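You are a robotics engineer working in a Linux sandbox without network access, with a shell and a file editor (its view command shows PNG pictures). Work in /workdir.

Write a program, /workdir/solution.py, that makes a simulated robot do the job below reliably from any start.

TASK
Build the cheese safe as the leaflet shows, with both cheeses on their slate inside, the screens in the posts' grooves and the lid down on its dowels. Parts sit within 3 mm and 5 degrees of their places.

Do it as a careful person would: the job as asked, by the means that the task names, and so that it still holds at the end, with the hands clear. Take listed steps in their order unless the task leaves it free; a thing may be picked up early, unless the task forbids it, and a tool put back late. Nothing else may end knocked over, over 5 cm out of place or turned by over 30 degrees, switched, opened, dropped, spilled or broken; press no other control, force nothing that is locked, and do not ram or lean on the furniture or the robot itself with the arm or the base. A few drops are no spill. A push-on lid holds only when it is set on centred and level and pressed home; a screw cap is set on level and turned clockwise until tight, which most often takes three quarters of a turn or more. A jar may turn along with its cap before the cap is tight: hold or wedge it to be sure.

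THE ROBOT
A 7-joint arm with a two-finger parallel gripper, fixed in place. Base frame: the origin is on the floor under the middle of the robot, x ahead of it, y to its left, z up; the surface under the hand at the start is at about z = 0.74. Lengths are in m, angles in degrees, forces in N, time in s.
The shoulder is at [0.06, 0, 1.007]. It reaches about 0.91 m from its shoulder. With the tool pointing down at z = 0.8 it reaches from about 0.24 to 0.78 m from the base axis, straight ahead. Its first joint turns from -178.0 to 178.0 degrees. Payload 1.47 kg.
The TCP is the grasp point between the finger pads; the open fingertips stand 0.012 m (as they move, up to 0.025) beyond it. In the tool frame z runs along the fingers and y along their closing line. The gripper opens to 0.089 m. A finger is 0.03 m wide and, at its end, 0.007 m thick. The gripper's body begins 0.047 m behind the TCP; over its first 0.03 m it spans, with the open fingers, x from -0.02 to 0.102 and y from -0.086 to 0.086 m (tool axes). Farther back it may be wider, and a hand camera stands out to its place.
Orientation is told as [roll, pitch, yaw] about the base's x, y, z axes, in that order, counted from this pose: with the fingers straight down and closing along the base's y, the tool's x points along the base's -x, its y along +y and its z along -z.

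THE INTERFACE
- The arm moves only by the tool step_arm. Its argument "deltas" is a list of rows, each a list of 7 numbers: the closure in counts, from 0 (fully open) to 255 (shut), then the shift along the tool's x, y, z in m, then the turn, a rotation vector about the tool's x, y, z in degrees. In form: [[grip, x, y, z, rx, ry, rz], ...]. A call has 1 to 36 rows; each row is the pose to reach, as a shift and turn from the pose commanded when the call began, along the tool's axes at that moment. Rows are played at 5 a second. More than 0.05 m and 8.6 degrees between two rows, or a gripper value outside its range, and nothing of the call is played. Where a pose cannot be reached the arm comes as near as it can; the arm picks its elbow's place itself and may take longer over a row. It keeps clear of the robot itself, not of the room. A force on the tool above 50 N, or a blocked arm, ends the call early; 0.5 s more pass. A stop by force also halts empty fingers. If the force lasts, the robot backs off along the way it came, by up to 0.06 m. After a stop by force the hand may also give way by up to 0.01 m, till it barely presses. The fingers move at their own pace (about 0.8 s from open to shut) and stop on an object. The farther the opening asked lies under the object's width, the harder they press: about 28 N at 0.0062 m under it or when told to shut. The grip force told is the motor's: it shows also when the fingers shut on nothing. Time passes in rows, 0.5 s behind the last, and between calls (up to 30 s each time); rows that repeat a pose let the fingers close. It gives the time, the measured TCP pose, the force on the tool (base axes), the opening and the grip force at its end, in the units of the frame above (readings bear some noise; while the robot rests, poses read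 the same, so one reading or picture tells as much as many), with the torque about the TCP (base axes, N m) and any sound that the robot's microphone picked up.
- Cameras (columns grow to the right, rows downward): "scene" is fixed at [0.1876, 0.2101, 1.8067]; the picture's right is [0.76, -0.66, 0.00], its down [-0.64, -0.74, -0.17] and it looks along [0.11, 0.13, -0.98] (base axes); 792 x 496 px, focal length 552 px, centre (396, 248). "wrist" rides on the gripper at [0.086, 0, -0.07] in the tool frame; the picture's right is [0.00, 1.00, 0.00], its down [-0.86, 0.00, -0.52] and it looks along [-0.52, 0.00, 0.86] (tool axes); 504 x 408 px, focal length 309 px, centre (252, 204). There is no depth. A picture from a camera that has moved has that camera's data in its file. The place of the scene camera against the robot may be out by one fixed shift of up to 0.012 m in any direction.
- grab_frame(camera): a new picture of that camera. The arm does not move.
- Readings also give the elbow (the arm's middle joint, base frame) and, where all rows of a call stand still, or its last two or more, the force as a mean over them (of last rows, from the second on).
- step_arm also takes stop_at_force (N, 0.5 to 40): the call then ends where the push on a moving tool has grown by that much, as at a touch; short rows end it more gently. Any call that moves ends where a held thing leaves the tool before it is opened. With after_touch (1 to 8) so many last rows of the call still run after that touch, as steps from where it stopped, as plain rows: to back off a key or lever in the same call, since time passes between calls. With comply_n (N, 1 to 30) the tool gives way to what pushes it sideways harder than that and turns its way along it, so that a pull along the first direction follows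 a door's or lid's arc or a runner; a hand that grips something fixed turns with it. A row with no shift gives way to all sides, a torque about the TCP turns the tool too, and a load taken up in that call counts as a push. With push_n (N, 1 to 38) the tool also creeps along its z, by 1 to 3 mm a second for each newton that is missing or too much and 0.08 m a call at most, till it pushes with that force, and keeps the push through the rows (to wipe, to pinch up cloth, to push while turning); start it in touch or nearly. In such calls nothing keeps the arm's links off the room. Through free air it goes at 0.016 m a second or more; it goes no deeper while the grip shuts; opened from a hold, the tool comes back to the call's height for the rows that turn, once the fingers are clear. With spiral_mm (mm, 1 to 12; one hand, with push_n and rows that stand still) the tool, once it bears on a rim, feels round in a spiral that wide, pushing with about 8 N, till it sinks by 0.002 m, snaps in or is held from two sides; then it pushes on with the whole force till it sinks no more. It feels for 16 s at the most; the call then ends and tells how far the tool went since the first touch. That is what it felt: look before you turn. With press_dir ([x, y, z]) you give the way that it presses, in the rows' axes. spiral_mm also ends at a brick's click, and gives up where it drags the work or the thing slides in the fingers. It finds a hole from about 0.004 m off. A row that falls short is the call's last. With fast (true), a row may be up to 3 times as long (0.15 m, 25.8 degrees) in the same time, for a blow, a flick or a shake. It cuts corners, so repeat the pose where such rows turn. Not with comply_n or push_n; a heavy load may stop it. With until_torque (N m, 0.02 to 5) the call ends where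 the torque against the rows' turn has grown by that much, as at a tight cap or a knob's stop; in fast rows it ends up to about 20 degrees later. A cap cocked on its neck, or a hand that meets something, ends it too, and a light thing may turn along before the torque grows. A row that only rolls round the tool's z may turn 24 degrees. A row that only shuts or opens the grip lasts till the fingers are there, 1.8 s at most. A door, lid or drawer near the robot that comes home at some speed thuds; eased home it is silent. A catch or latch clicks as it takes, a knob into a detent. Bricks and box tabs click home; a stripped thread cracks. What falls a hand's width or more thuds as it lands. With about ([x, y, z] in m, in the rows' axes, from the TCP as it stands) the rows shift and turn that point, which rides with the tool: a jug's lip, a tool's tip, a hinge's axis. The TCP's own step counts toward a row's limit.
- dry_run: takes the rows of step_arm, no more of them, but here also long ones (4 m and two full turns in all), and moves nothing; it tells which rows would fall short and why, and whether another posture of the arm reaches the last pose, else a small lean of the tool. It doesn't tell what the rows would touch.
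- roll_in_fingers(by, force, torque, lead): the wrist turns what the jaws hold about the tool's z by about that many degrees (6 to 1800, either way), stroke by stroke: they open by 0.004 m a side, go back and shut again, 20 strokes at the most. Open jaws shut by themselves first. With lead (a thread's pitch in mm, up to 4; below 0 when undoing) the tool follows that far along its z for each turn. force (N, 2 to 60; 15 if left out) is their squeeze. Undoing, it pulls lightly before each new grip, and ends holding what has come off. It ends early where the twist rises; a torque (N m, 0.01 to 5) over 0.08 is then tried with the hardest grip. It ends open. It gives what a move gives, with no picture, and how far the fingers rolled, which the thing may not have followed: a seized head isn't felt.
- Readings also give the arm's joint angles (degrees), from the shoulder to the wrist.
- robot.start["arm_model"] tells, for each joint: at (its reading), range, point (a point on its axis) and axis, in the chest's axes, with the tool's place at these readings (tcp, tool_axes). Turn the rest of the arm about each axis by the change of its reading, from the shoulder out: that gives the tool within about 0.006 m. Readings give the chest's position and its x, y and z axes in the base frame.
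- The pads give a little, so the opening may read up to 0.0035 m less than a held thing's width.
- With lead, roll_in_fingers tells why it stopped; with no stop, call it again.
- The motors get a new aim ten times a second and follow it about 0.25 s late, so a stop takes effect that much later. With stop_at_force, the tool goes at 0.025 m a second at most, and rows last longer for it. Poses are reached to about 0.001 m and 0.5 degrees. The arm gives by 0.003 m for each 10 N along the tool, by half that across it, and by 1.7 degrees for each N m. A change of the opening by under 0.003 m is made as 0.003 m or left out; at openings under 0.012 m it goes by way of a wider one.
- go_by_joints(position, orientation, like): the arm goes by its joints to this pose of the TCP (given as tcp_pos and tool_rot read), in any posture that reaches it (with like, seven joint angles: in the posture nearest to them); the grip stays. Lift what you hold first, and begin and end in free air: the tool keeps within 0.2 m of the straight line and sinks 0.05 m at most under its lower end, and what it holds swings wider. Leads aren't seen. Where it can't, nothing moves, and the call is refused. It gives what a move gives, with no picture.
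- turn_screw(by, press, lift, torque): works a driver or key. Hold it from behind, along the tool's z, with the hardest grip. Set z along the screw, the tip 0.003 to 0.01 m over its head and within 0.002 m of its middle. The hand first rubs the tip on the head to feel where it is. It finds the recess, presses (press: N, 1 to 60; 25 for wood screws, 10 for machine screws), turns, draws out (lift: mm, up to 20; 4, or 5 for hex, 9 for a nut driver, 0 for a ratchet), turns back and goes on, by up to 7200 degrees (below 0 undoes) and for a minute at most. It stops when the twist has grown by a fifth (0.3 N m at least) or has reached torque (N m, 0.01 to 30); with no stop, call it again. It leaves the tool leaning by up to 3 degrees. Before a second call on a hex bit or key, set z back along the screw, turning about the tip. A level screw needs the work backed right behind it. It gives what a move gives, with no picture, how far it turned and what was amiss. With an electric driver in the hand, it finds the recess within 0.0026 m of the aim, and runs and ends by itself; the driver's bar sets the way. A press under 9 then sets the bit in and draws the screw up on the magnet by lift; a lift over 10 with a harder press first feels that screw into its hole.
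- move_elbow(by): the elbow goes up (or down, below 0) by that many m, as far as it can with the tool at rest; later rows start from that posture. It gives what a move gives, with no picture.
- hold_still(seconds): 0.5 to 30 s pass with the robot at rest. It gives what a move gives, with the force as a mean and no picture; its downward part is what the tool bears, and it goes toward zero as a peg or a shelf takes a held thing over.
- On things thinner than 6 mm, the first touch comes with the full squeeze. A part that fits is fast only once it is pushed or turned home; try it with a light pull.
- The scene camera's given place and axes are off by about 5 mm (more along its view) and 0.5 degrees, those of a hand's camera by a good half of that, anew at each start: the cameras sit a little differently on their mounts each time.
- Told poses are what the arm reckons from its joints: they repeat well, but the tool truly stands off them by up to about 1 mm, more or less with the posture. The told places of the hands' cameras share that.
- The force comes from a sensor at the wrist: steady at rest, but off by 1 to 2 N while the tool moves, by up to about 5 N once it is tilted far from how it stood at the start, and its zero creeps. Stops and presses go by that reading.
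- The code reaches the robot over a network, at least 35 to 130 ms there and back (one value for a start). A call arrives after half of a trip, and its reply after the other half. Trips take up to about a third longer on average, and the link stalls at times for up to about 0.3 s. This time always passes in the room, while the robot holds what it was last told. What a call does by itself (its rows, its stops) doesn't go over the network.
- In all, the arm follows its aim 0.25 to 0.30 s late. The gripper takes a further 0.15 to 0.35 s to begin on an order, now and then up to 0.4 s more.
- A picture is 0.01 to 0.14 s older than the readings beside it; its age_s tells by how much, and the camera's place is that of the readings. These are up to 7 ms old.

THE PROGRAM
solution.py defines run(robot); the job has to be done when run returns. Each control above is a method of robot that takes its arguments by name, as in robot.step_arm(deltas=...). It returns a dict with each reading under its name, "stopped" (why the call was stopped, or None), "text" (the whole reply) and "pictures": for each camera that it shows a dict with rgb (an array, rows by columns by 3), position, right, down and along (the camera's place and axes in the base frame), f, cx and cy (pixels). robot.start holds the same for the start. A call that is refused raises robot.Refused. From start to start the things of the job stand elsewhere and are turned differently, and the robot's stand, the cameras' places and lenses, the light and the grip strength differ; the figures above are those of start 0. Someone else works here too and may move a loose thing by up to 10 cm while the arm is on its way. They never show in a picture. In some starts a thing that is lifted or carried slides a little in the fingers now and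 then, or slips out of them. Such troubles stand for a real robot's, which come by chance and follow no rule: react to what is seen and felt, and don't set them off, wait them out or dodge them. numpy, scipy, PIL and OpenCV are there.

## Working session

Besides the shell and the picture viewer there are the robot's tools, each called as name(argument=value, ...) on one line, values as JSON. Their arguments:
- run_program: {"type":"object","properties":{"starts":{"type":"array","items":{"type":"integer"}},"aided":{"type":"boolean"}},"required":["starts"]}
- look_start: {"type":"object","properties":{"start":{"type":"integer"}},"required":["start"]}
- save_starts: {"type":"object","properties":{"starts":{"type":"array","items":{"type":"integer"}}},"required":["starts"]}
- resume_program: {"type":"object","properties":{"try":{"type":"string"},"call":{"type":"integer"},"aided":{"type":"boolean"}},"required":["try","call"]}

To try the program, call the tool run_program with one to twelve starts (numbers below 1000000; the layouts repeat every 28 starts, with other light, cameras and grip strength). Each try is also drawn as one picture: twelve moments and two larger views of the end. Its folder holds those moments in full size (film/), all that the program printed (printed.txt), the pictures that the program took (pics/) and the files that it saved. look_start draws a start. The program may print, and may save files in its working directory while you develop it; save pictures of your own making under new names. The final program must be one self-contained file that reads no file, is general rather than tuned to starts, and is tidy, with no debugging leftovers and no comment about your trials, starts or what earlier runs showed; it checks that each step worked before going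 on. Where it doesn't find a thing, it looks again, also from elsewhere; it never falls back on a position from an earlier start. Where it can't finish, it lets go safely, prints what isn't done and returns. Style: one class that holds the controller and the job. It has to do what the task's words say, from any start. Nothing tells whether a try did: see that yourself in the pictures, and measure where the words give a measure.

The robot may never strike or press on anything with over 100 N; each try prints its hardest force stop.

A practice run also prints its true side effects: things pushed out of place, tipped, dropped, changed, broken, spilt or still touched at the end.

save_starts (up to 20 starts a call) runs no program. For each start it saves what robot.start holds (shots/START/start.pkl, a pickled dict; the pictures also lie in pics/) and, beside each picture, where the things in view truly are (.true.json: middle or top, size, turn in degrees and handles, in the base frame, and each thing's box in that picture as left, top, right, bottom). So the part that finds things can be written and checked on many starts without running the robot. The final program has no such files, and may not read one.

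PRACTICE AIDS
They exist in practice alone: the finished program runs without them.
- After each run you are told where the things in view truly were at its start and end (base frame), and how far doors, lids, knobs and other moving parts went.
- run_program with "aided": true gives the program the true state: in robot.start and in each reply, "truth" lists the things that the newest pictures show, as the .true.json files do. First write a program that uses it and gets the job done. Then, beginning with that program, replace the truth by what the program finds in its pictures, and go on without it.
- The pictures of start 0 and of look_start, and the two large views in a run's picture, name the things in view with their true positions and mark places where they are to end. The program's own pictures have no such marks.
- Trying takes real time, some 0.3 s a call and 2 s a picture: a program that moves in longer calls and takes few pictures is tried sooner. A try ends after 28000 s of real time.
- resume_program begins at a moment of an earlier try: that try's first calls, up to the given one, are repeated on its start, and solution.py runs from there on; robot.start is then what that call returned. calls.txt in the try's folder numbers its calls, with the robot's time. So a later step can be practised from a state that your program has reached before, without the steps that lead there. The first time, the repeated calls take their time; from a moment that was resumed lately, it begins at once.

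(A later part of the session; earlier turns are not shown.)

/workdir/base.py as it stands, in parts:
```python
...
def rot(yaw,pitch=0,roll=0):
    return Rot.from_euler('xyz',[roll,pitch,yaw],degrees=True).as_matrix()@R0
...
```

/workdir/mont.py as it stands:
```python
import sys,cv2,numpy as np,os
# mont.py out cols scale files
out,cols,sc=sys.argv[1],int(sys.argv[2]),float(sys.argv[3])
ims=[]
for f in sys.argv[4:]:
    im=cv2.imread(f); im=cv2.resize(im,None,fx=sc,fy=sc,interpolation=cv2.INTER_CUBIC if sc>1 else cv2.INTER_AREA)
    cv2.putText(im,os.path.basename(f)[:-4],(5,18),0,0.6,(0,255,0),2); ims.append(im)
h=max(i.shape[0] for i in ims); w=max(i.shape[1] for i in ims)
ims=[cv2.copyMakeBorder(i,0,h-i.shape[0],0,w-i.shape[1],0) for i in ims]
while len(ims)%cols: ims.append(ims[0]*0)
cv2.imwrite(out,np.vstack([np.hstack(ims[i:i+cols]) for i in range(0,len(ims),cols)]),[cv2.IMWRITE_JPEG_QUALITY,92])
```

View /workdir/v/a.jpg

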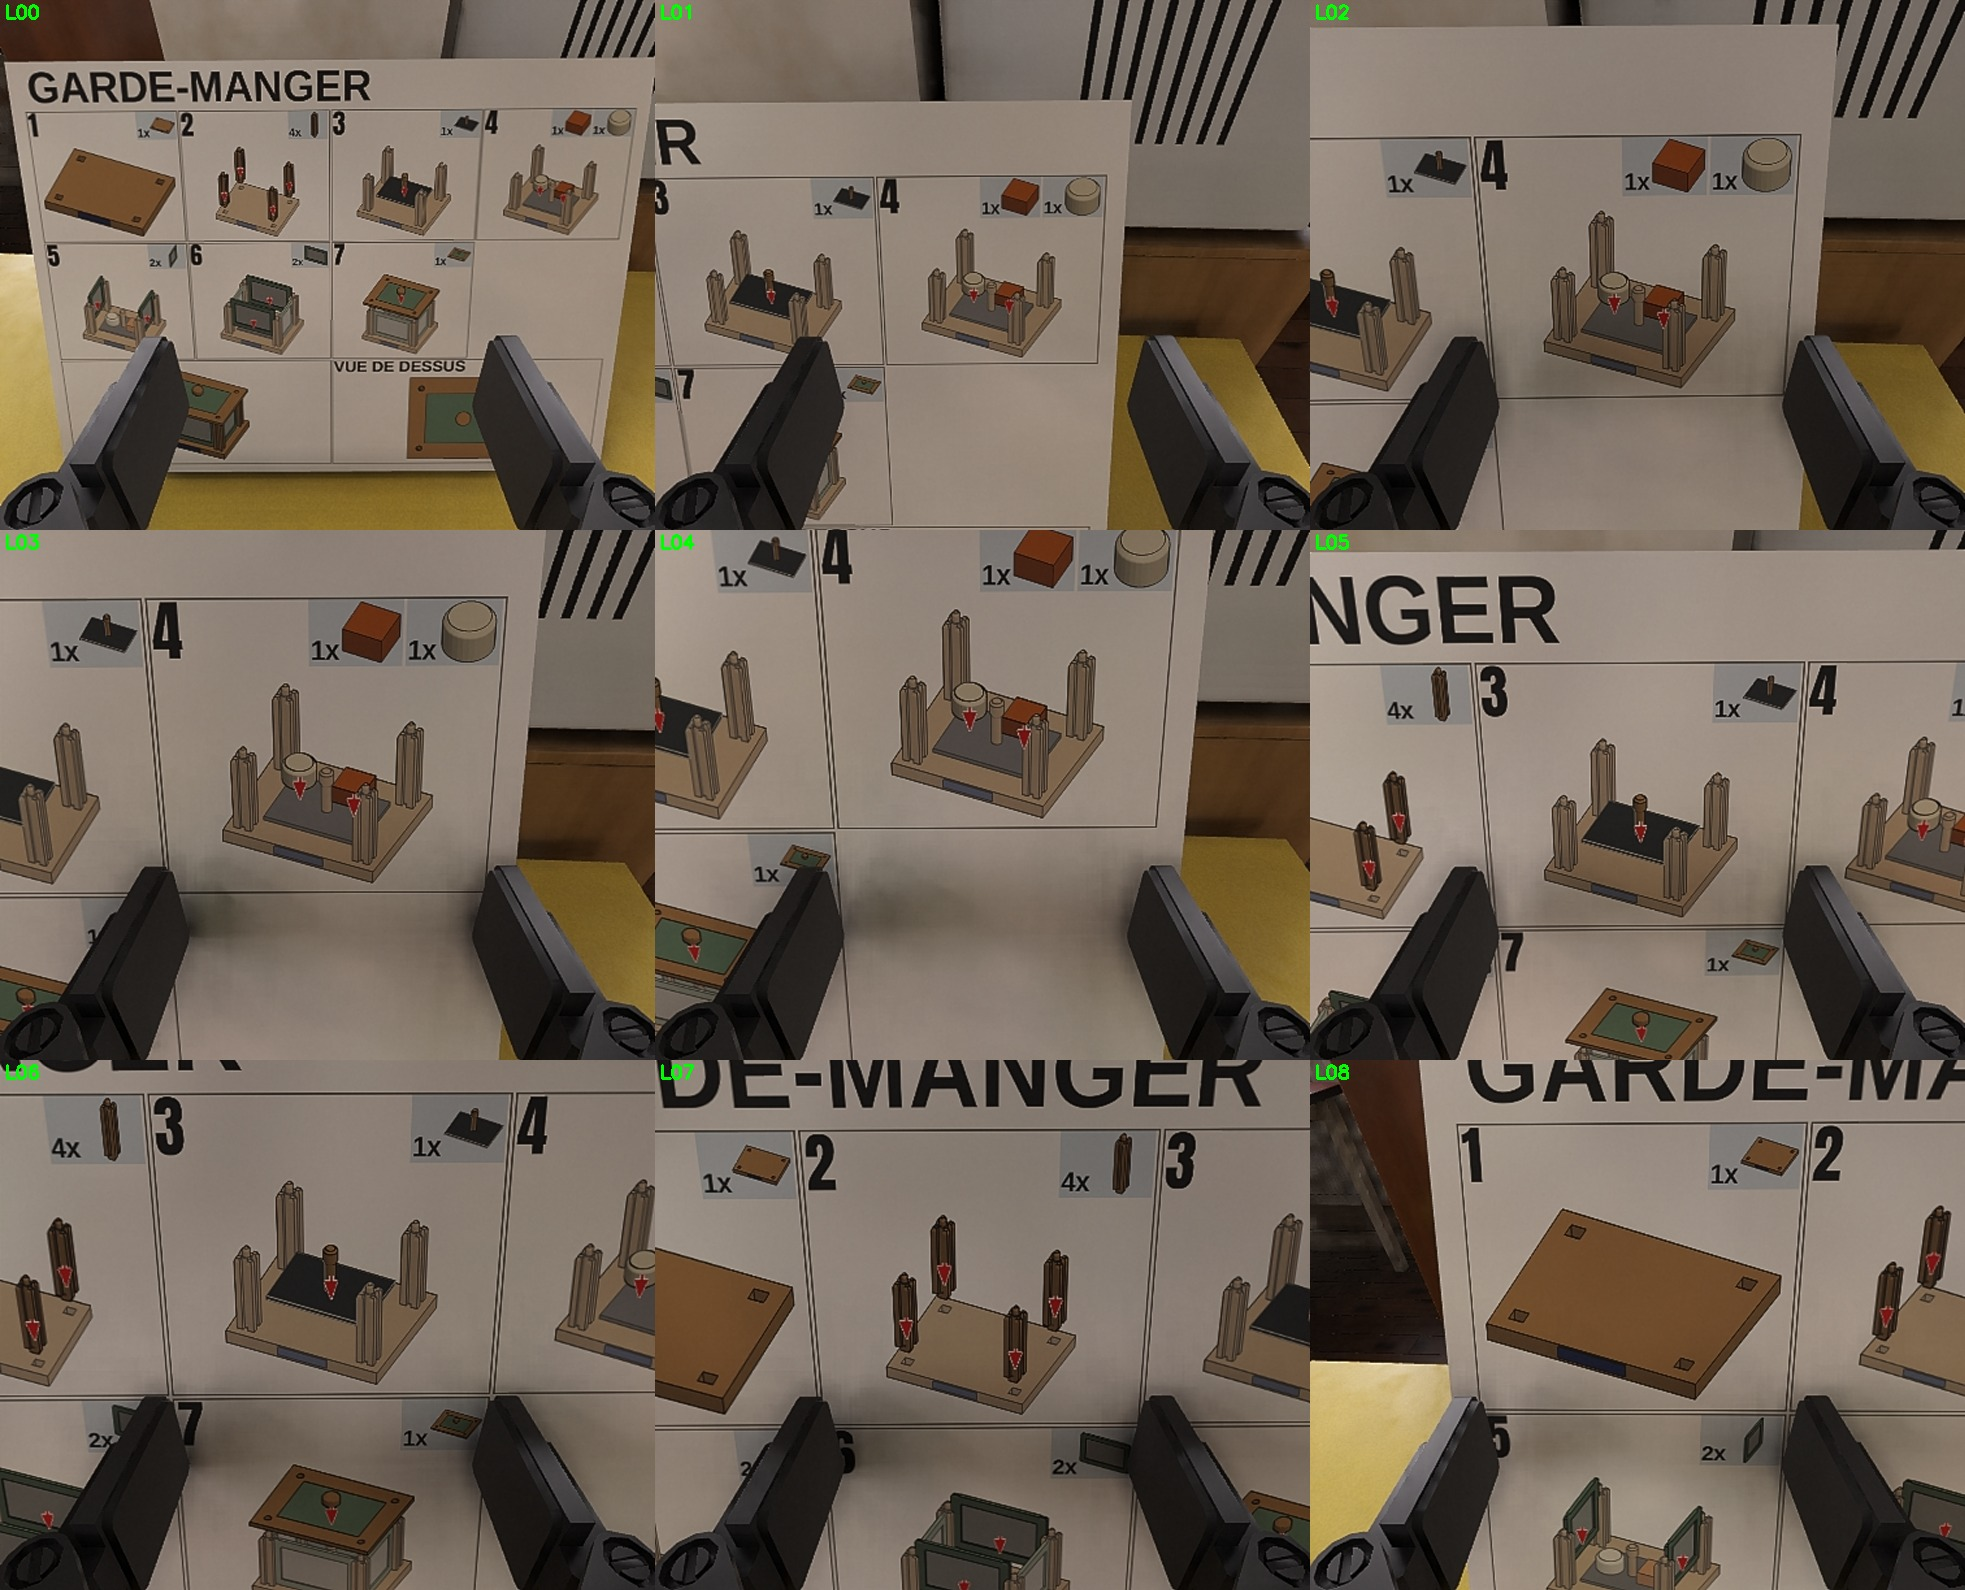

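View /workdir/v/b.jpg

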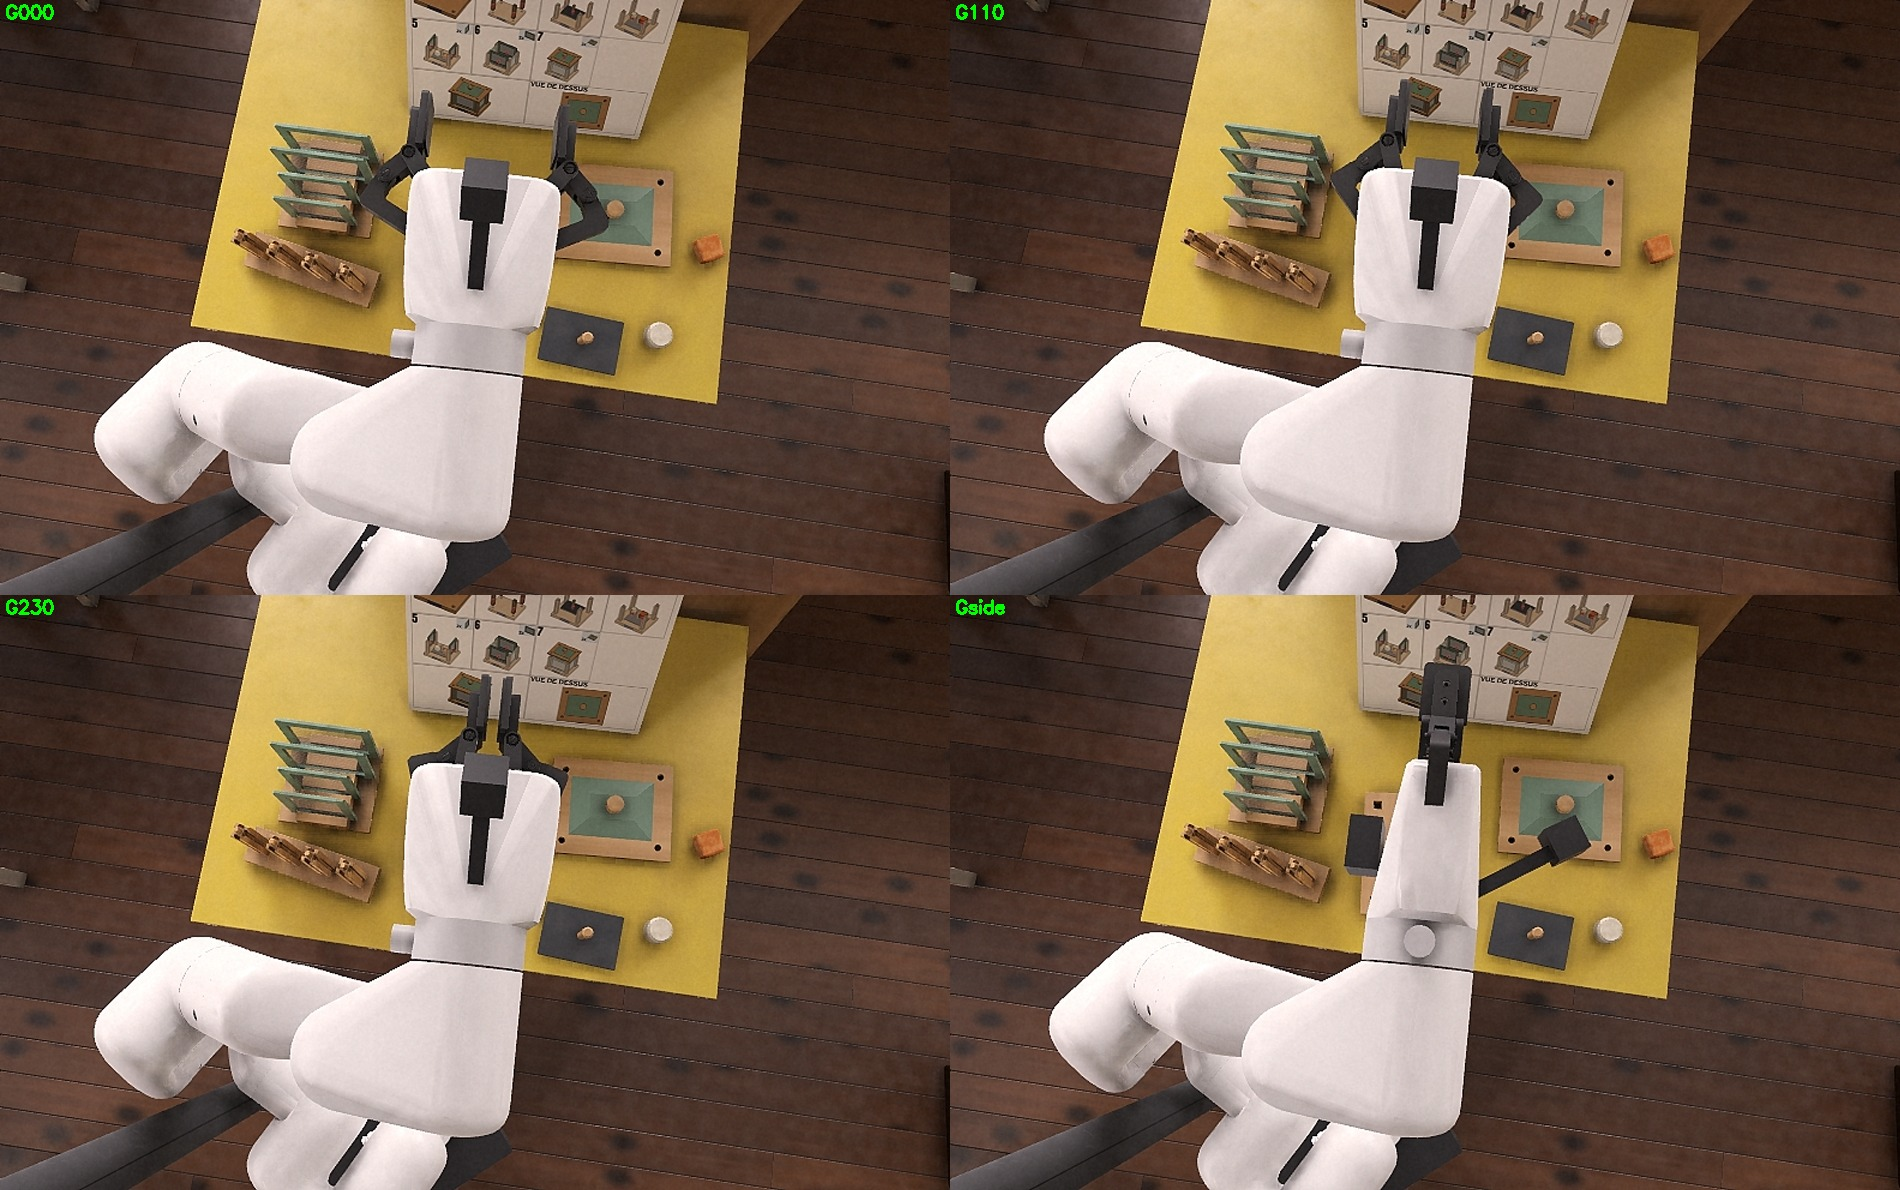

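```bash
cd /workdir; R=runs/006_start11; python3 mont.py v/b.jpg 2 1.5 $R/L09.png $R/L1[012].png; python3 - <<'E'
import cv2
im=cv2.imread('/workdir/runs/006_start11/L04.png')
c=im[50:230,170:360]
cv2.imwrite('/workdir/v/a.png',cv2.resize((c*1.4).clip(0,255).astype('uint8'),None,fx=7,fy=7,interpolation=cv2.INTER_CUBIC))
E
```

```text
(no output)
```

View /workdir/v/a.png

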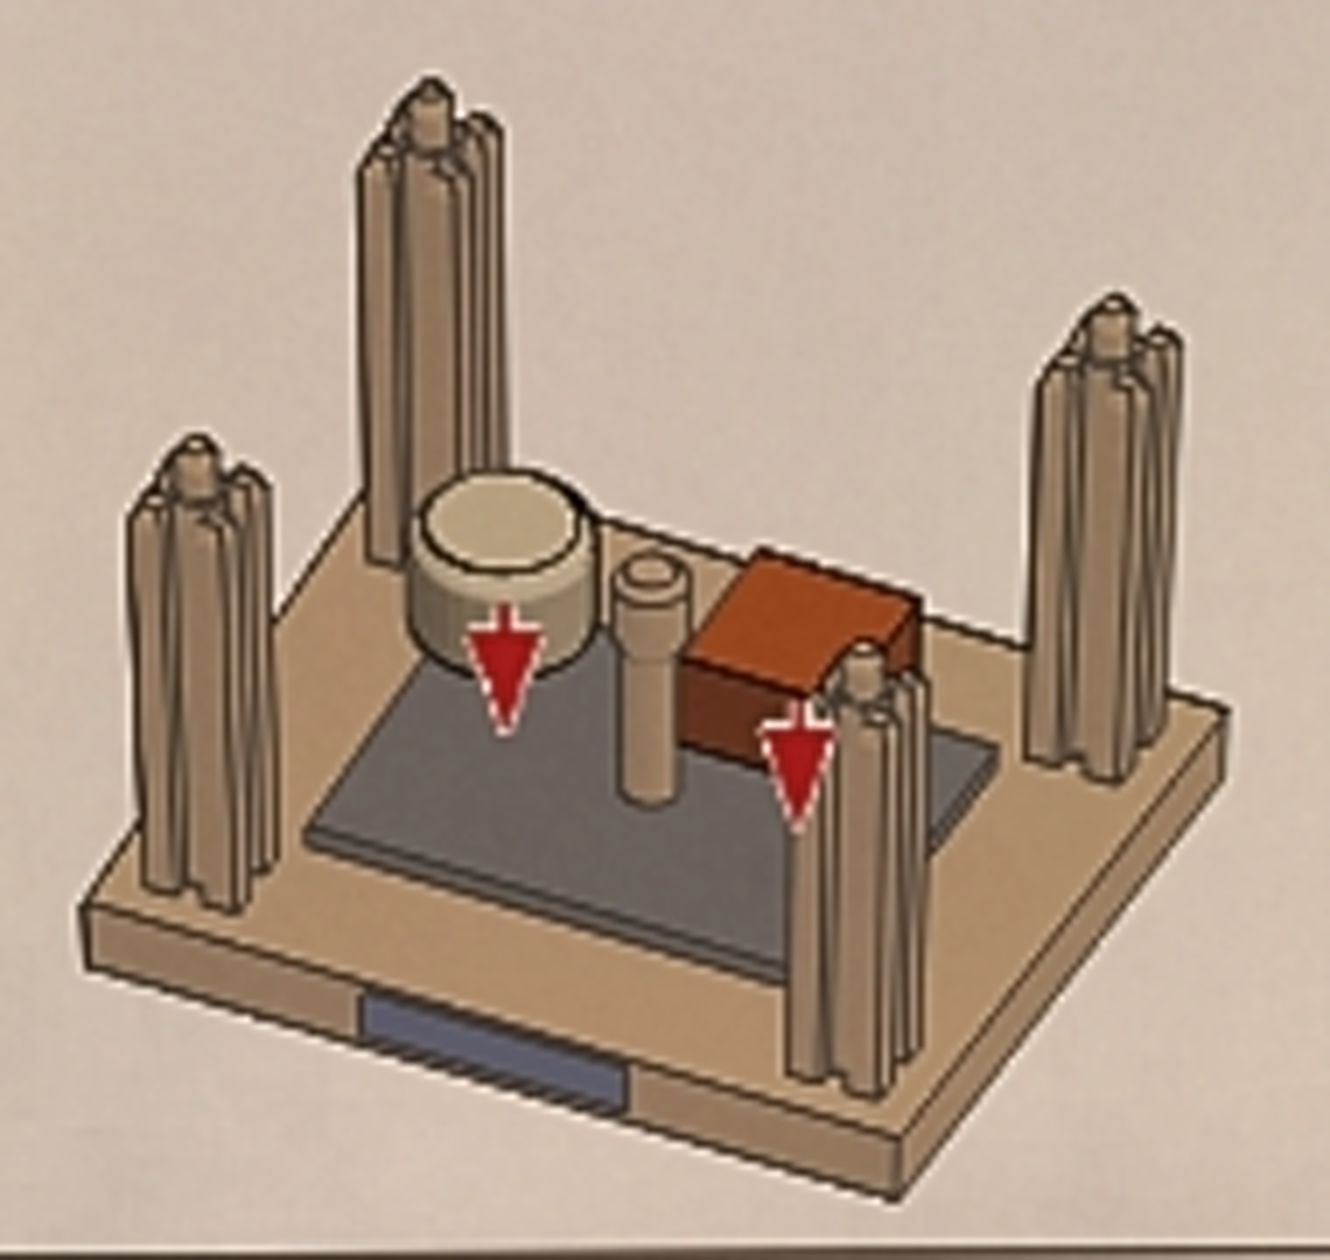

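View /workdir/v/b.jpg

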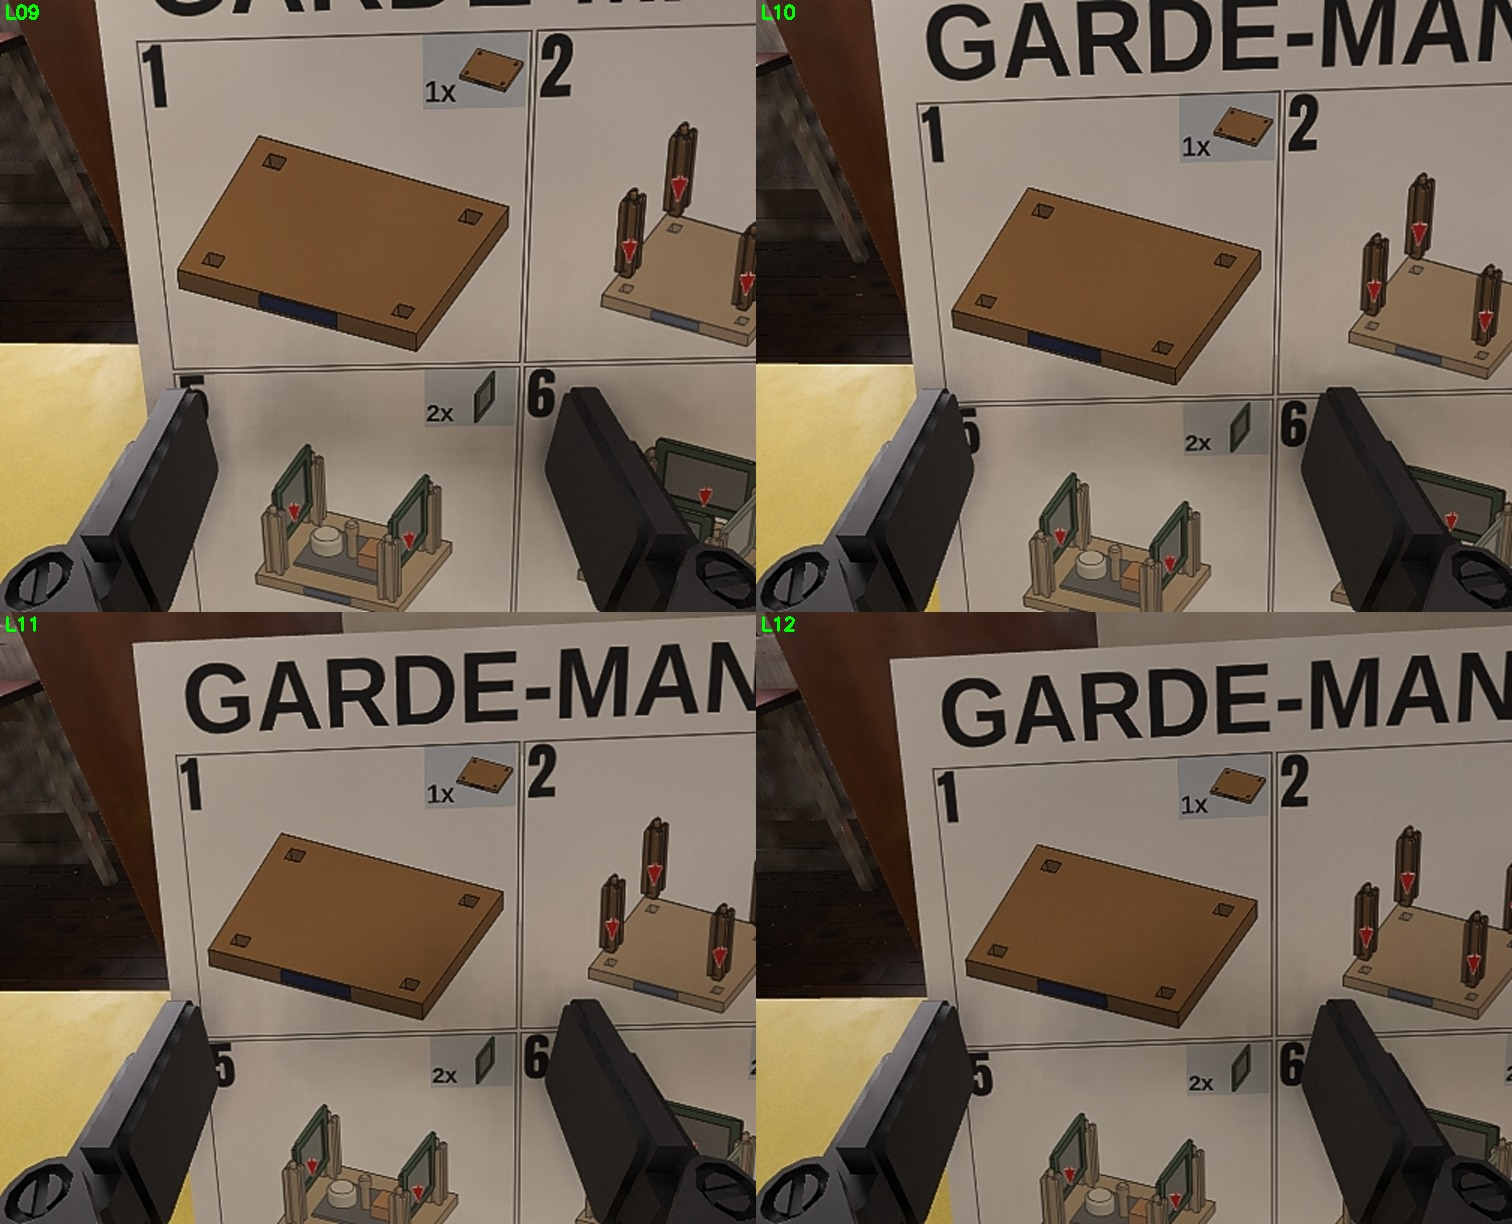

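```bash
cd /workdir; R=runs/006_start11; python3 mont.py v/b.jpg 4 0.95 $R/B0*.png $R/W190.png $R/W255.png; python3 - <<'E'
import cv2,numpy as np
im=cv2.imread('/workdir/runs/005_start11/P4.png')
a=cv2.resize(im[170:240,200:380],None,fx=8,fy=8,interpolation=cv2.INTER_CUBIC)
im=cv2.imread('/workdir/runs/005_start11/P1.png')
b=cv2.resize(im[110:230,210:390],None,fx=8,fy=8,interpolation=cv2.INTER_CUBIC)
cv2.imwrite('/workdir/v/a.jpg',np.vstack([a,b]))
E
```

```text
(no output)
```

View /workdir/v/b.jpg

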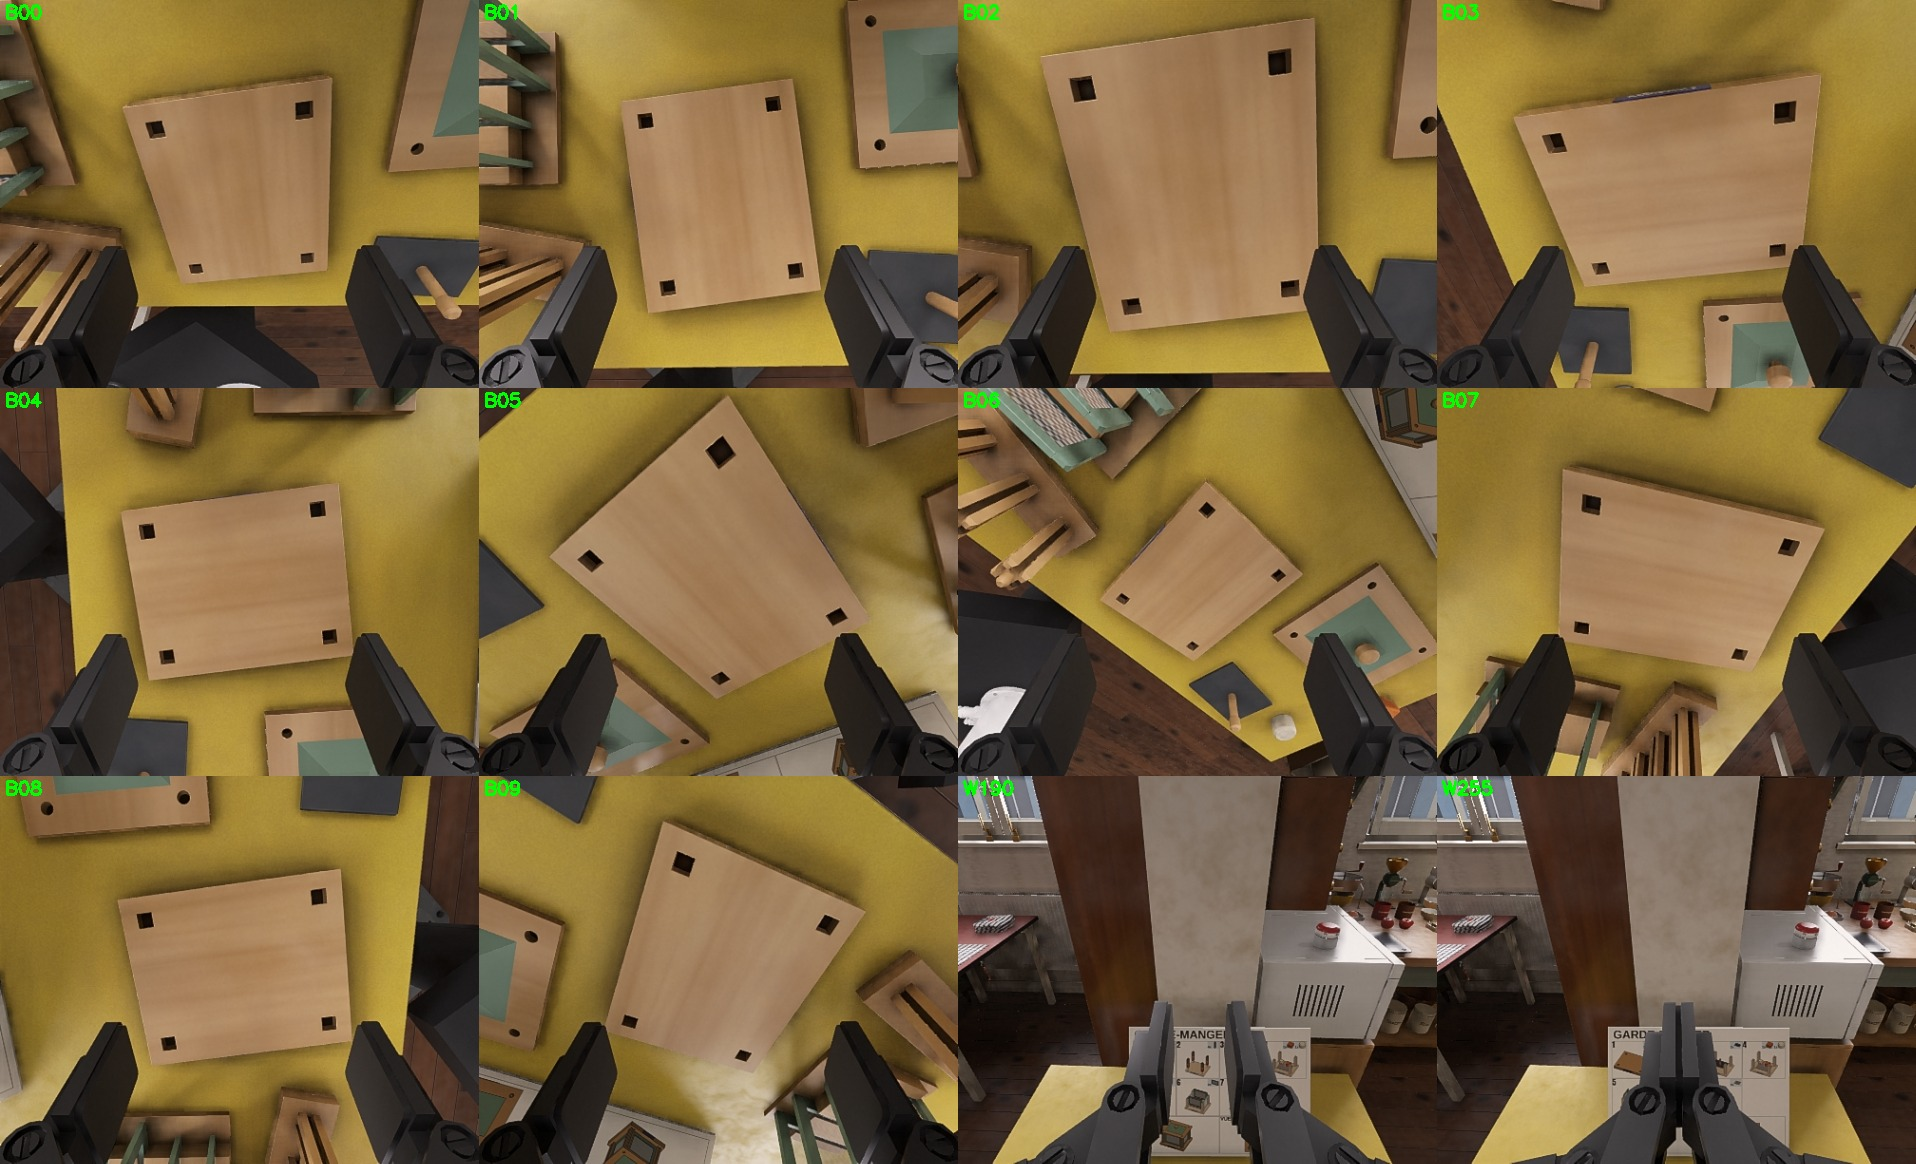

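View /workdir/v/a.jpg

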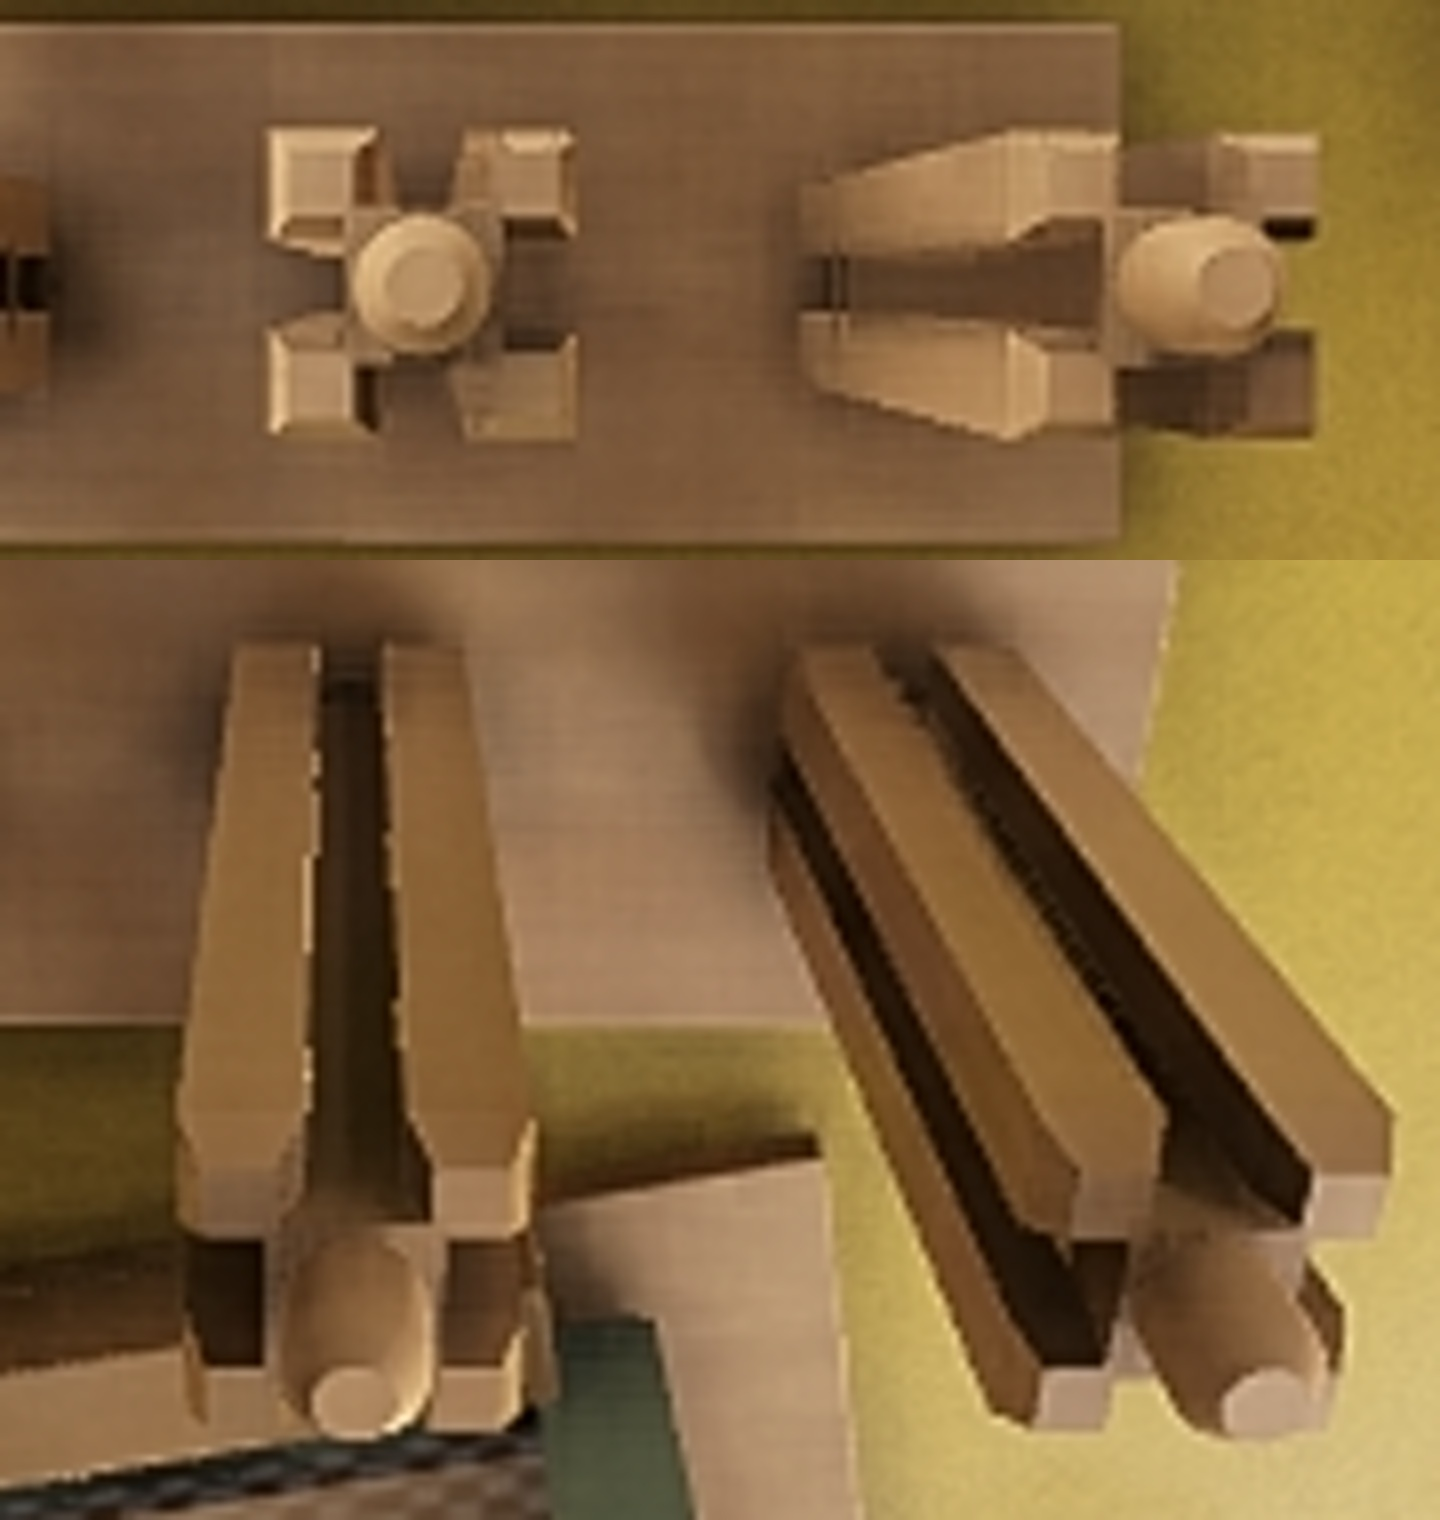

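```bash
cd /workdir; cat > m1.py <<'E'
import pickle,glob,numpy as np,cv2
from base import rot
from scipy.spatial.transform import Rotation as Rot
np.set_printoptions(precision=4,suppress=True,linewidth=150)
for s in range(0,8):
    d=pickle.load(open(f'shots/{s}/start.pkl','rb')); w=d['pictures']['wrist']; a=d['tool_rot']; R=rot(a[2],a[1],a[0])
    C=np.c_[w['right'],w['down'],w['along']]
    print(R.T@(w['position']-d['tcp_pos']), (R.T@C)[:,2], (R.T@C)[:,0],w['f'],w['cx'])
ims=[]
for s in range(20):
    d=pickle.load(open(f'shots/{s}/start.pkl','rb')); ims.append(cv2.resize(d['pictures']['wrist']['rgb'][:,:,::-1],None,fx=.75,fy=.75,interpolation=cv2.INTER_AREA))
cv2.imwrite('v/a.jpg',np.vstack([np.hstack(ims[i:i+5]) for i in range(0,20,5)]))
E
python3 m1.py
```

```text
[ 0.0867 -0.0007 -0.07  ] [-0.5171  0.0022  0.8559] [ 0.0023  1.     -0.0011] 309.1 252.0
[ 0.0867 -0.0004 -0.0696] [-0.5191 -0.0012  0.8548] [-0.0006  1.      0.001 ] 309.1 252.0
[ 0.087  -0.0005 -0.0698] [-0.5166 -0.0001  0.8563] [0.0006 1.     0.0005] 309.1 252.0
[ 0.0869 -0.0007 -0.0698] [-0.5177 -0.0004  0.8556] [0.0005 1.     0.0008] 309.1 252.0
[ 0.0869 -0.0006 -0.0697] [-0.5176 -0.0005  0.8557] [-0.0001  1.      0.0005] 309.1 252.0
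[ 0.0868 -0.0006 -0.0699] [-0.5177  0.0003  0.8556] [-0.0013  1.     -0.0012] 309.1 252.0
[ 0.0868 -0.0004 -0.0699] [-0.5156 -0.0015  0.8568] [-0.0003  1.      0.0016] 309.1 252.0
[ 0.0866 -0.0005 -0.0698] [-0.5164  0.0012  0.8564] [ 0.0008  1.     -0.001 ] 309.1 252.0
```

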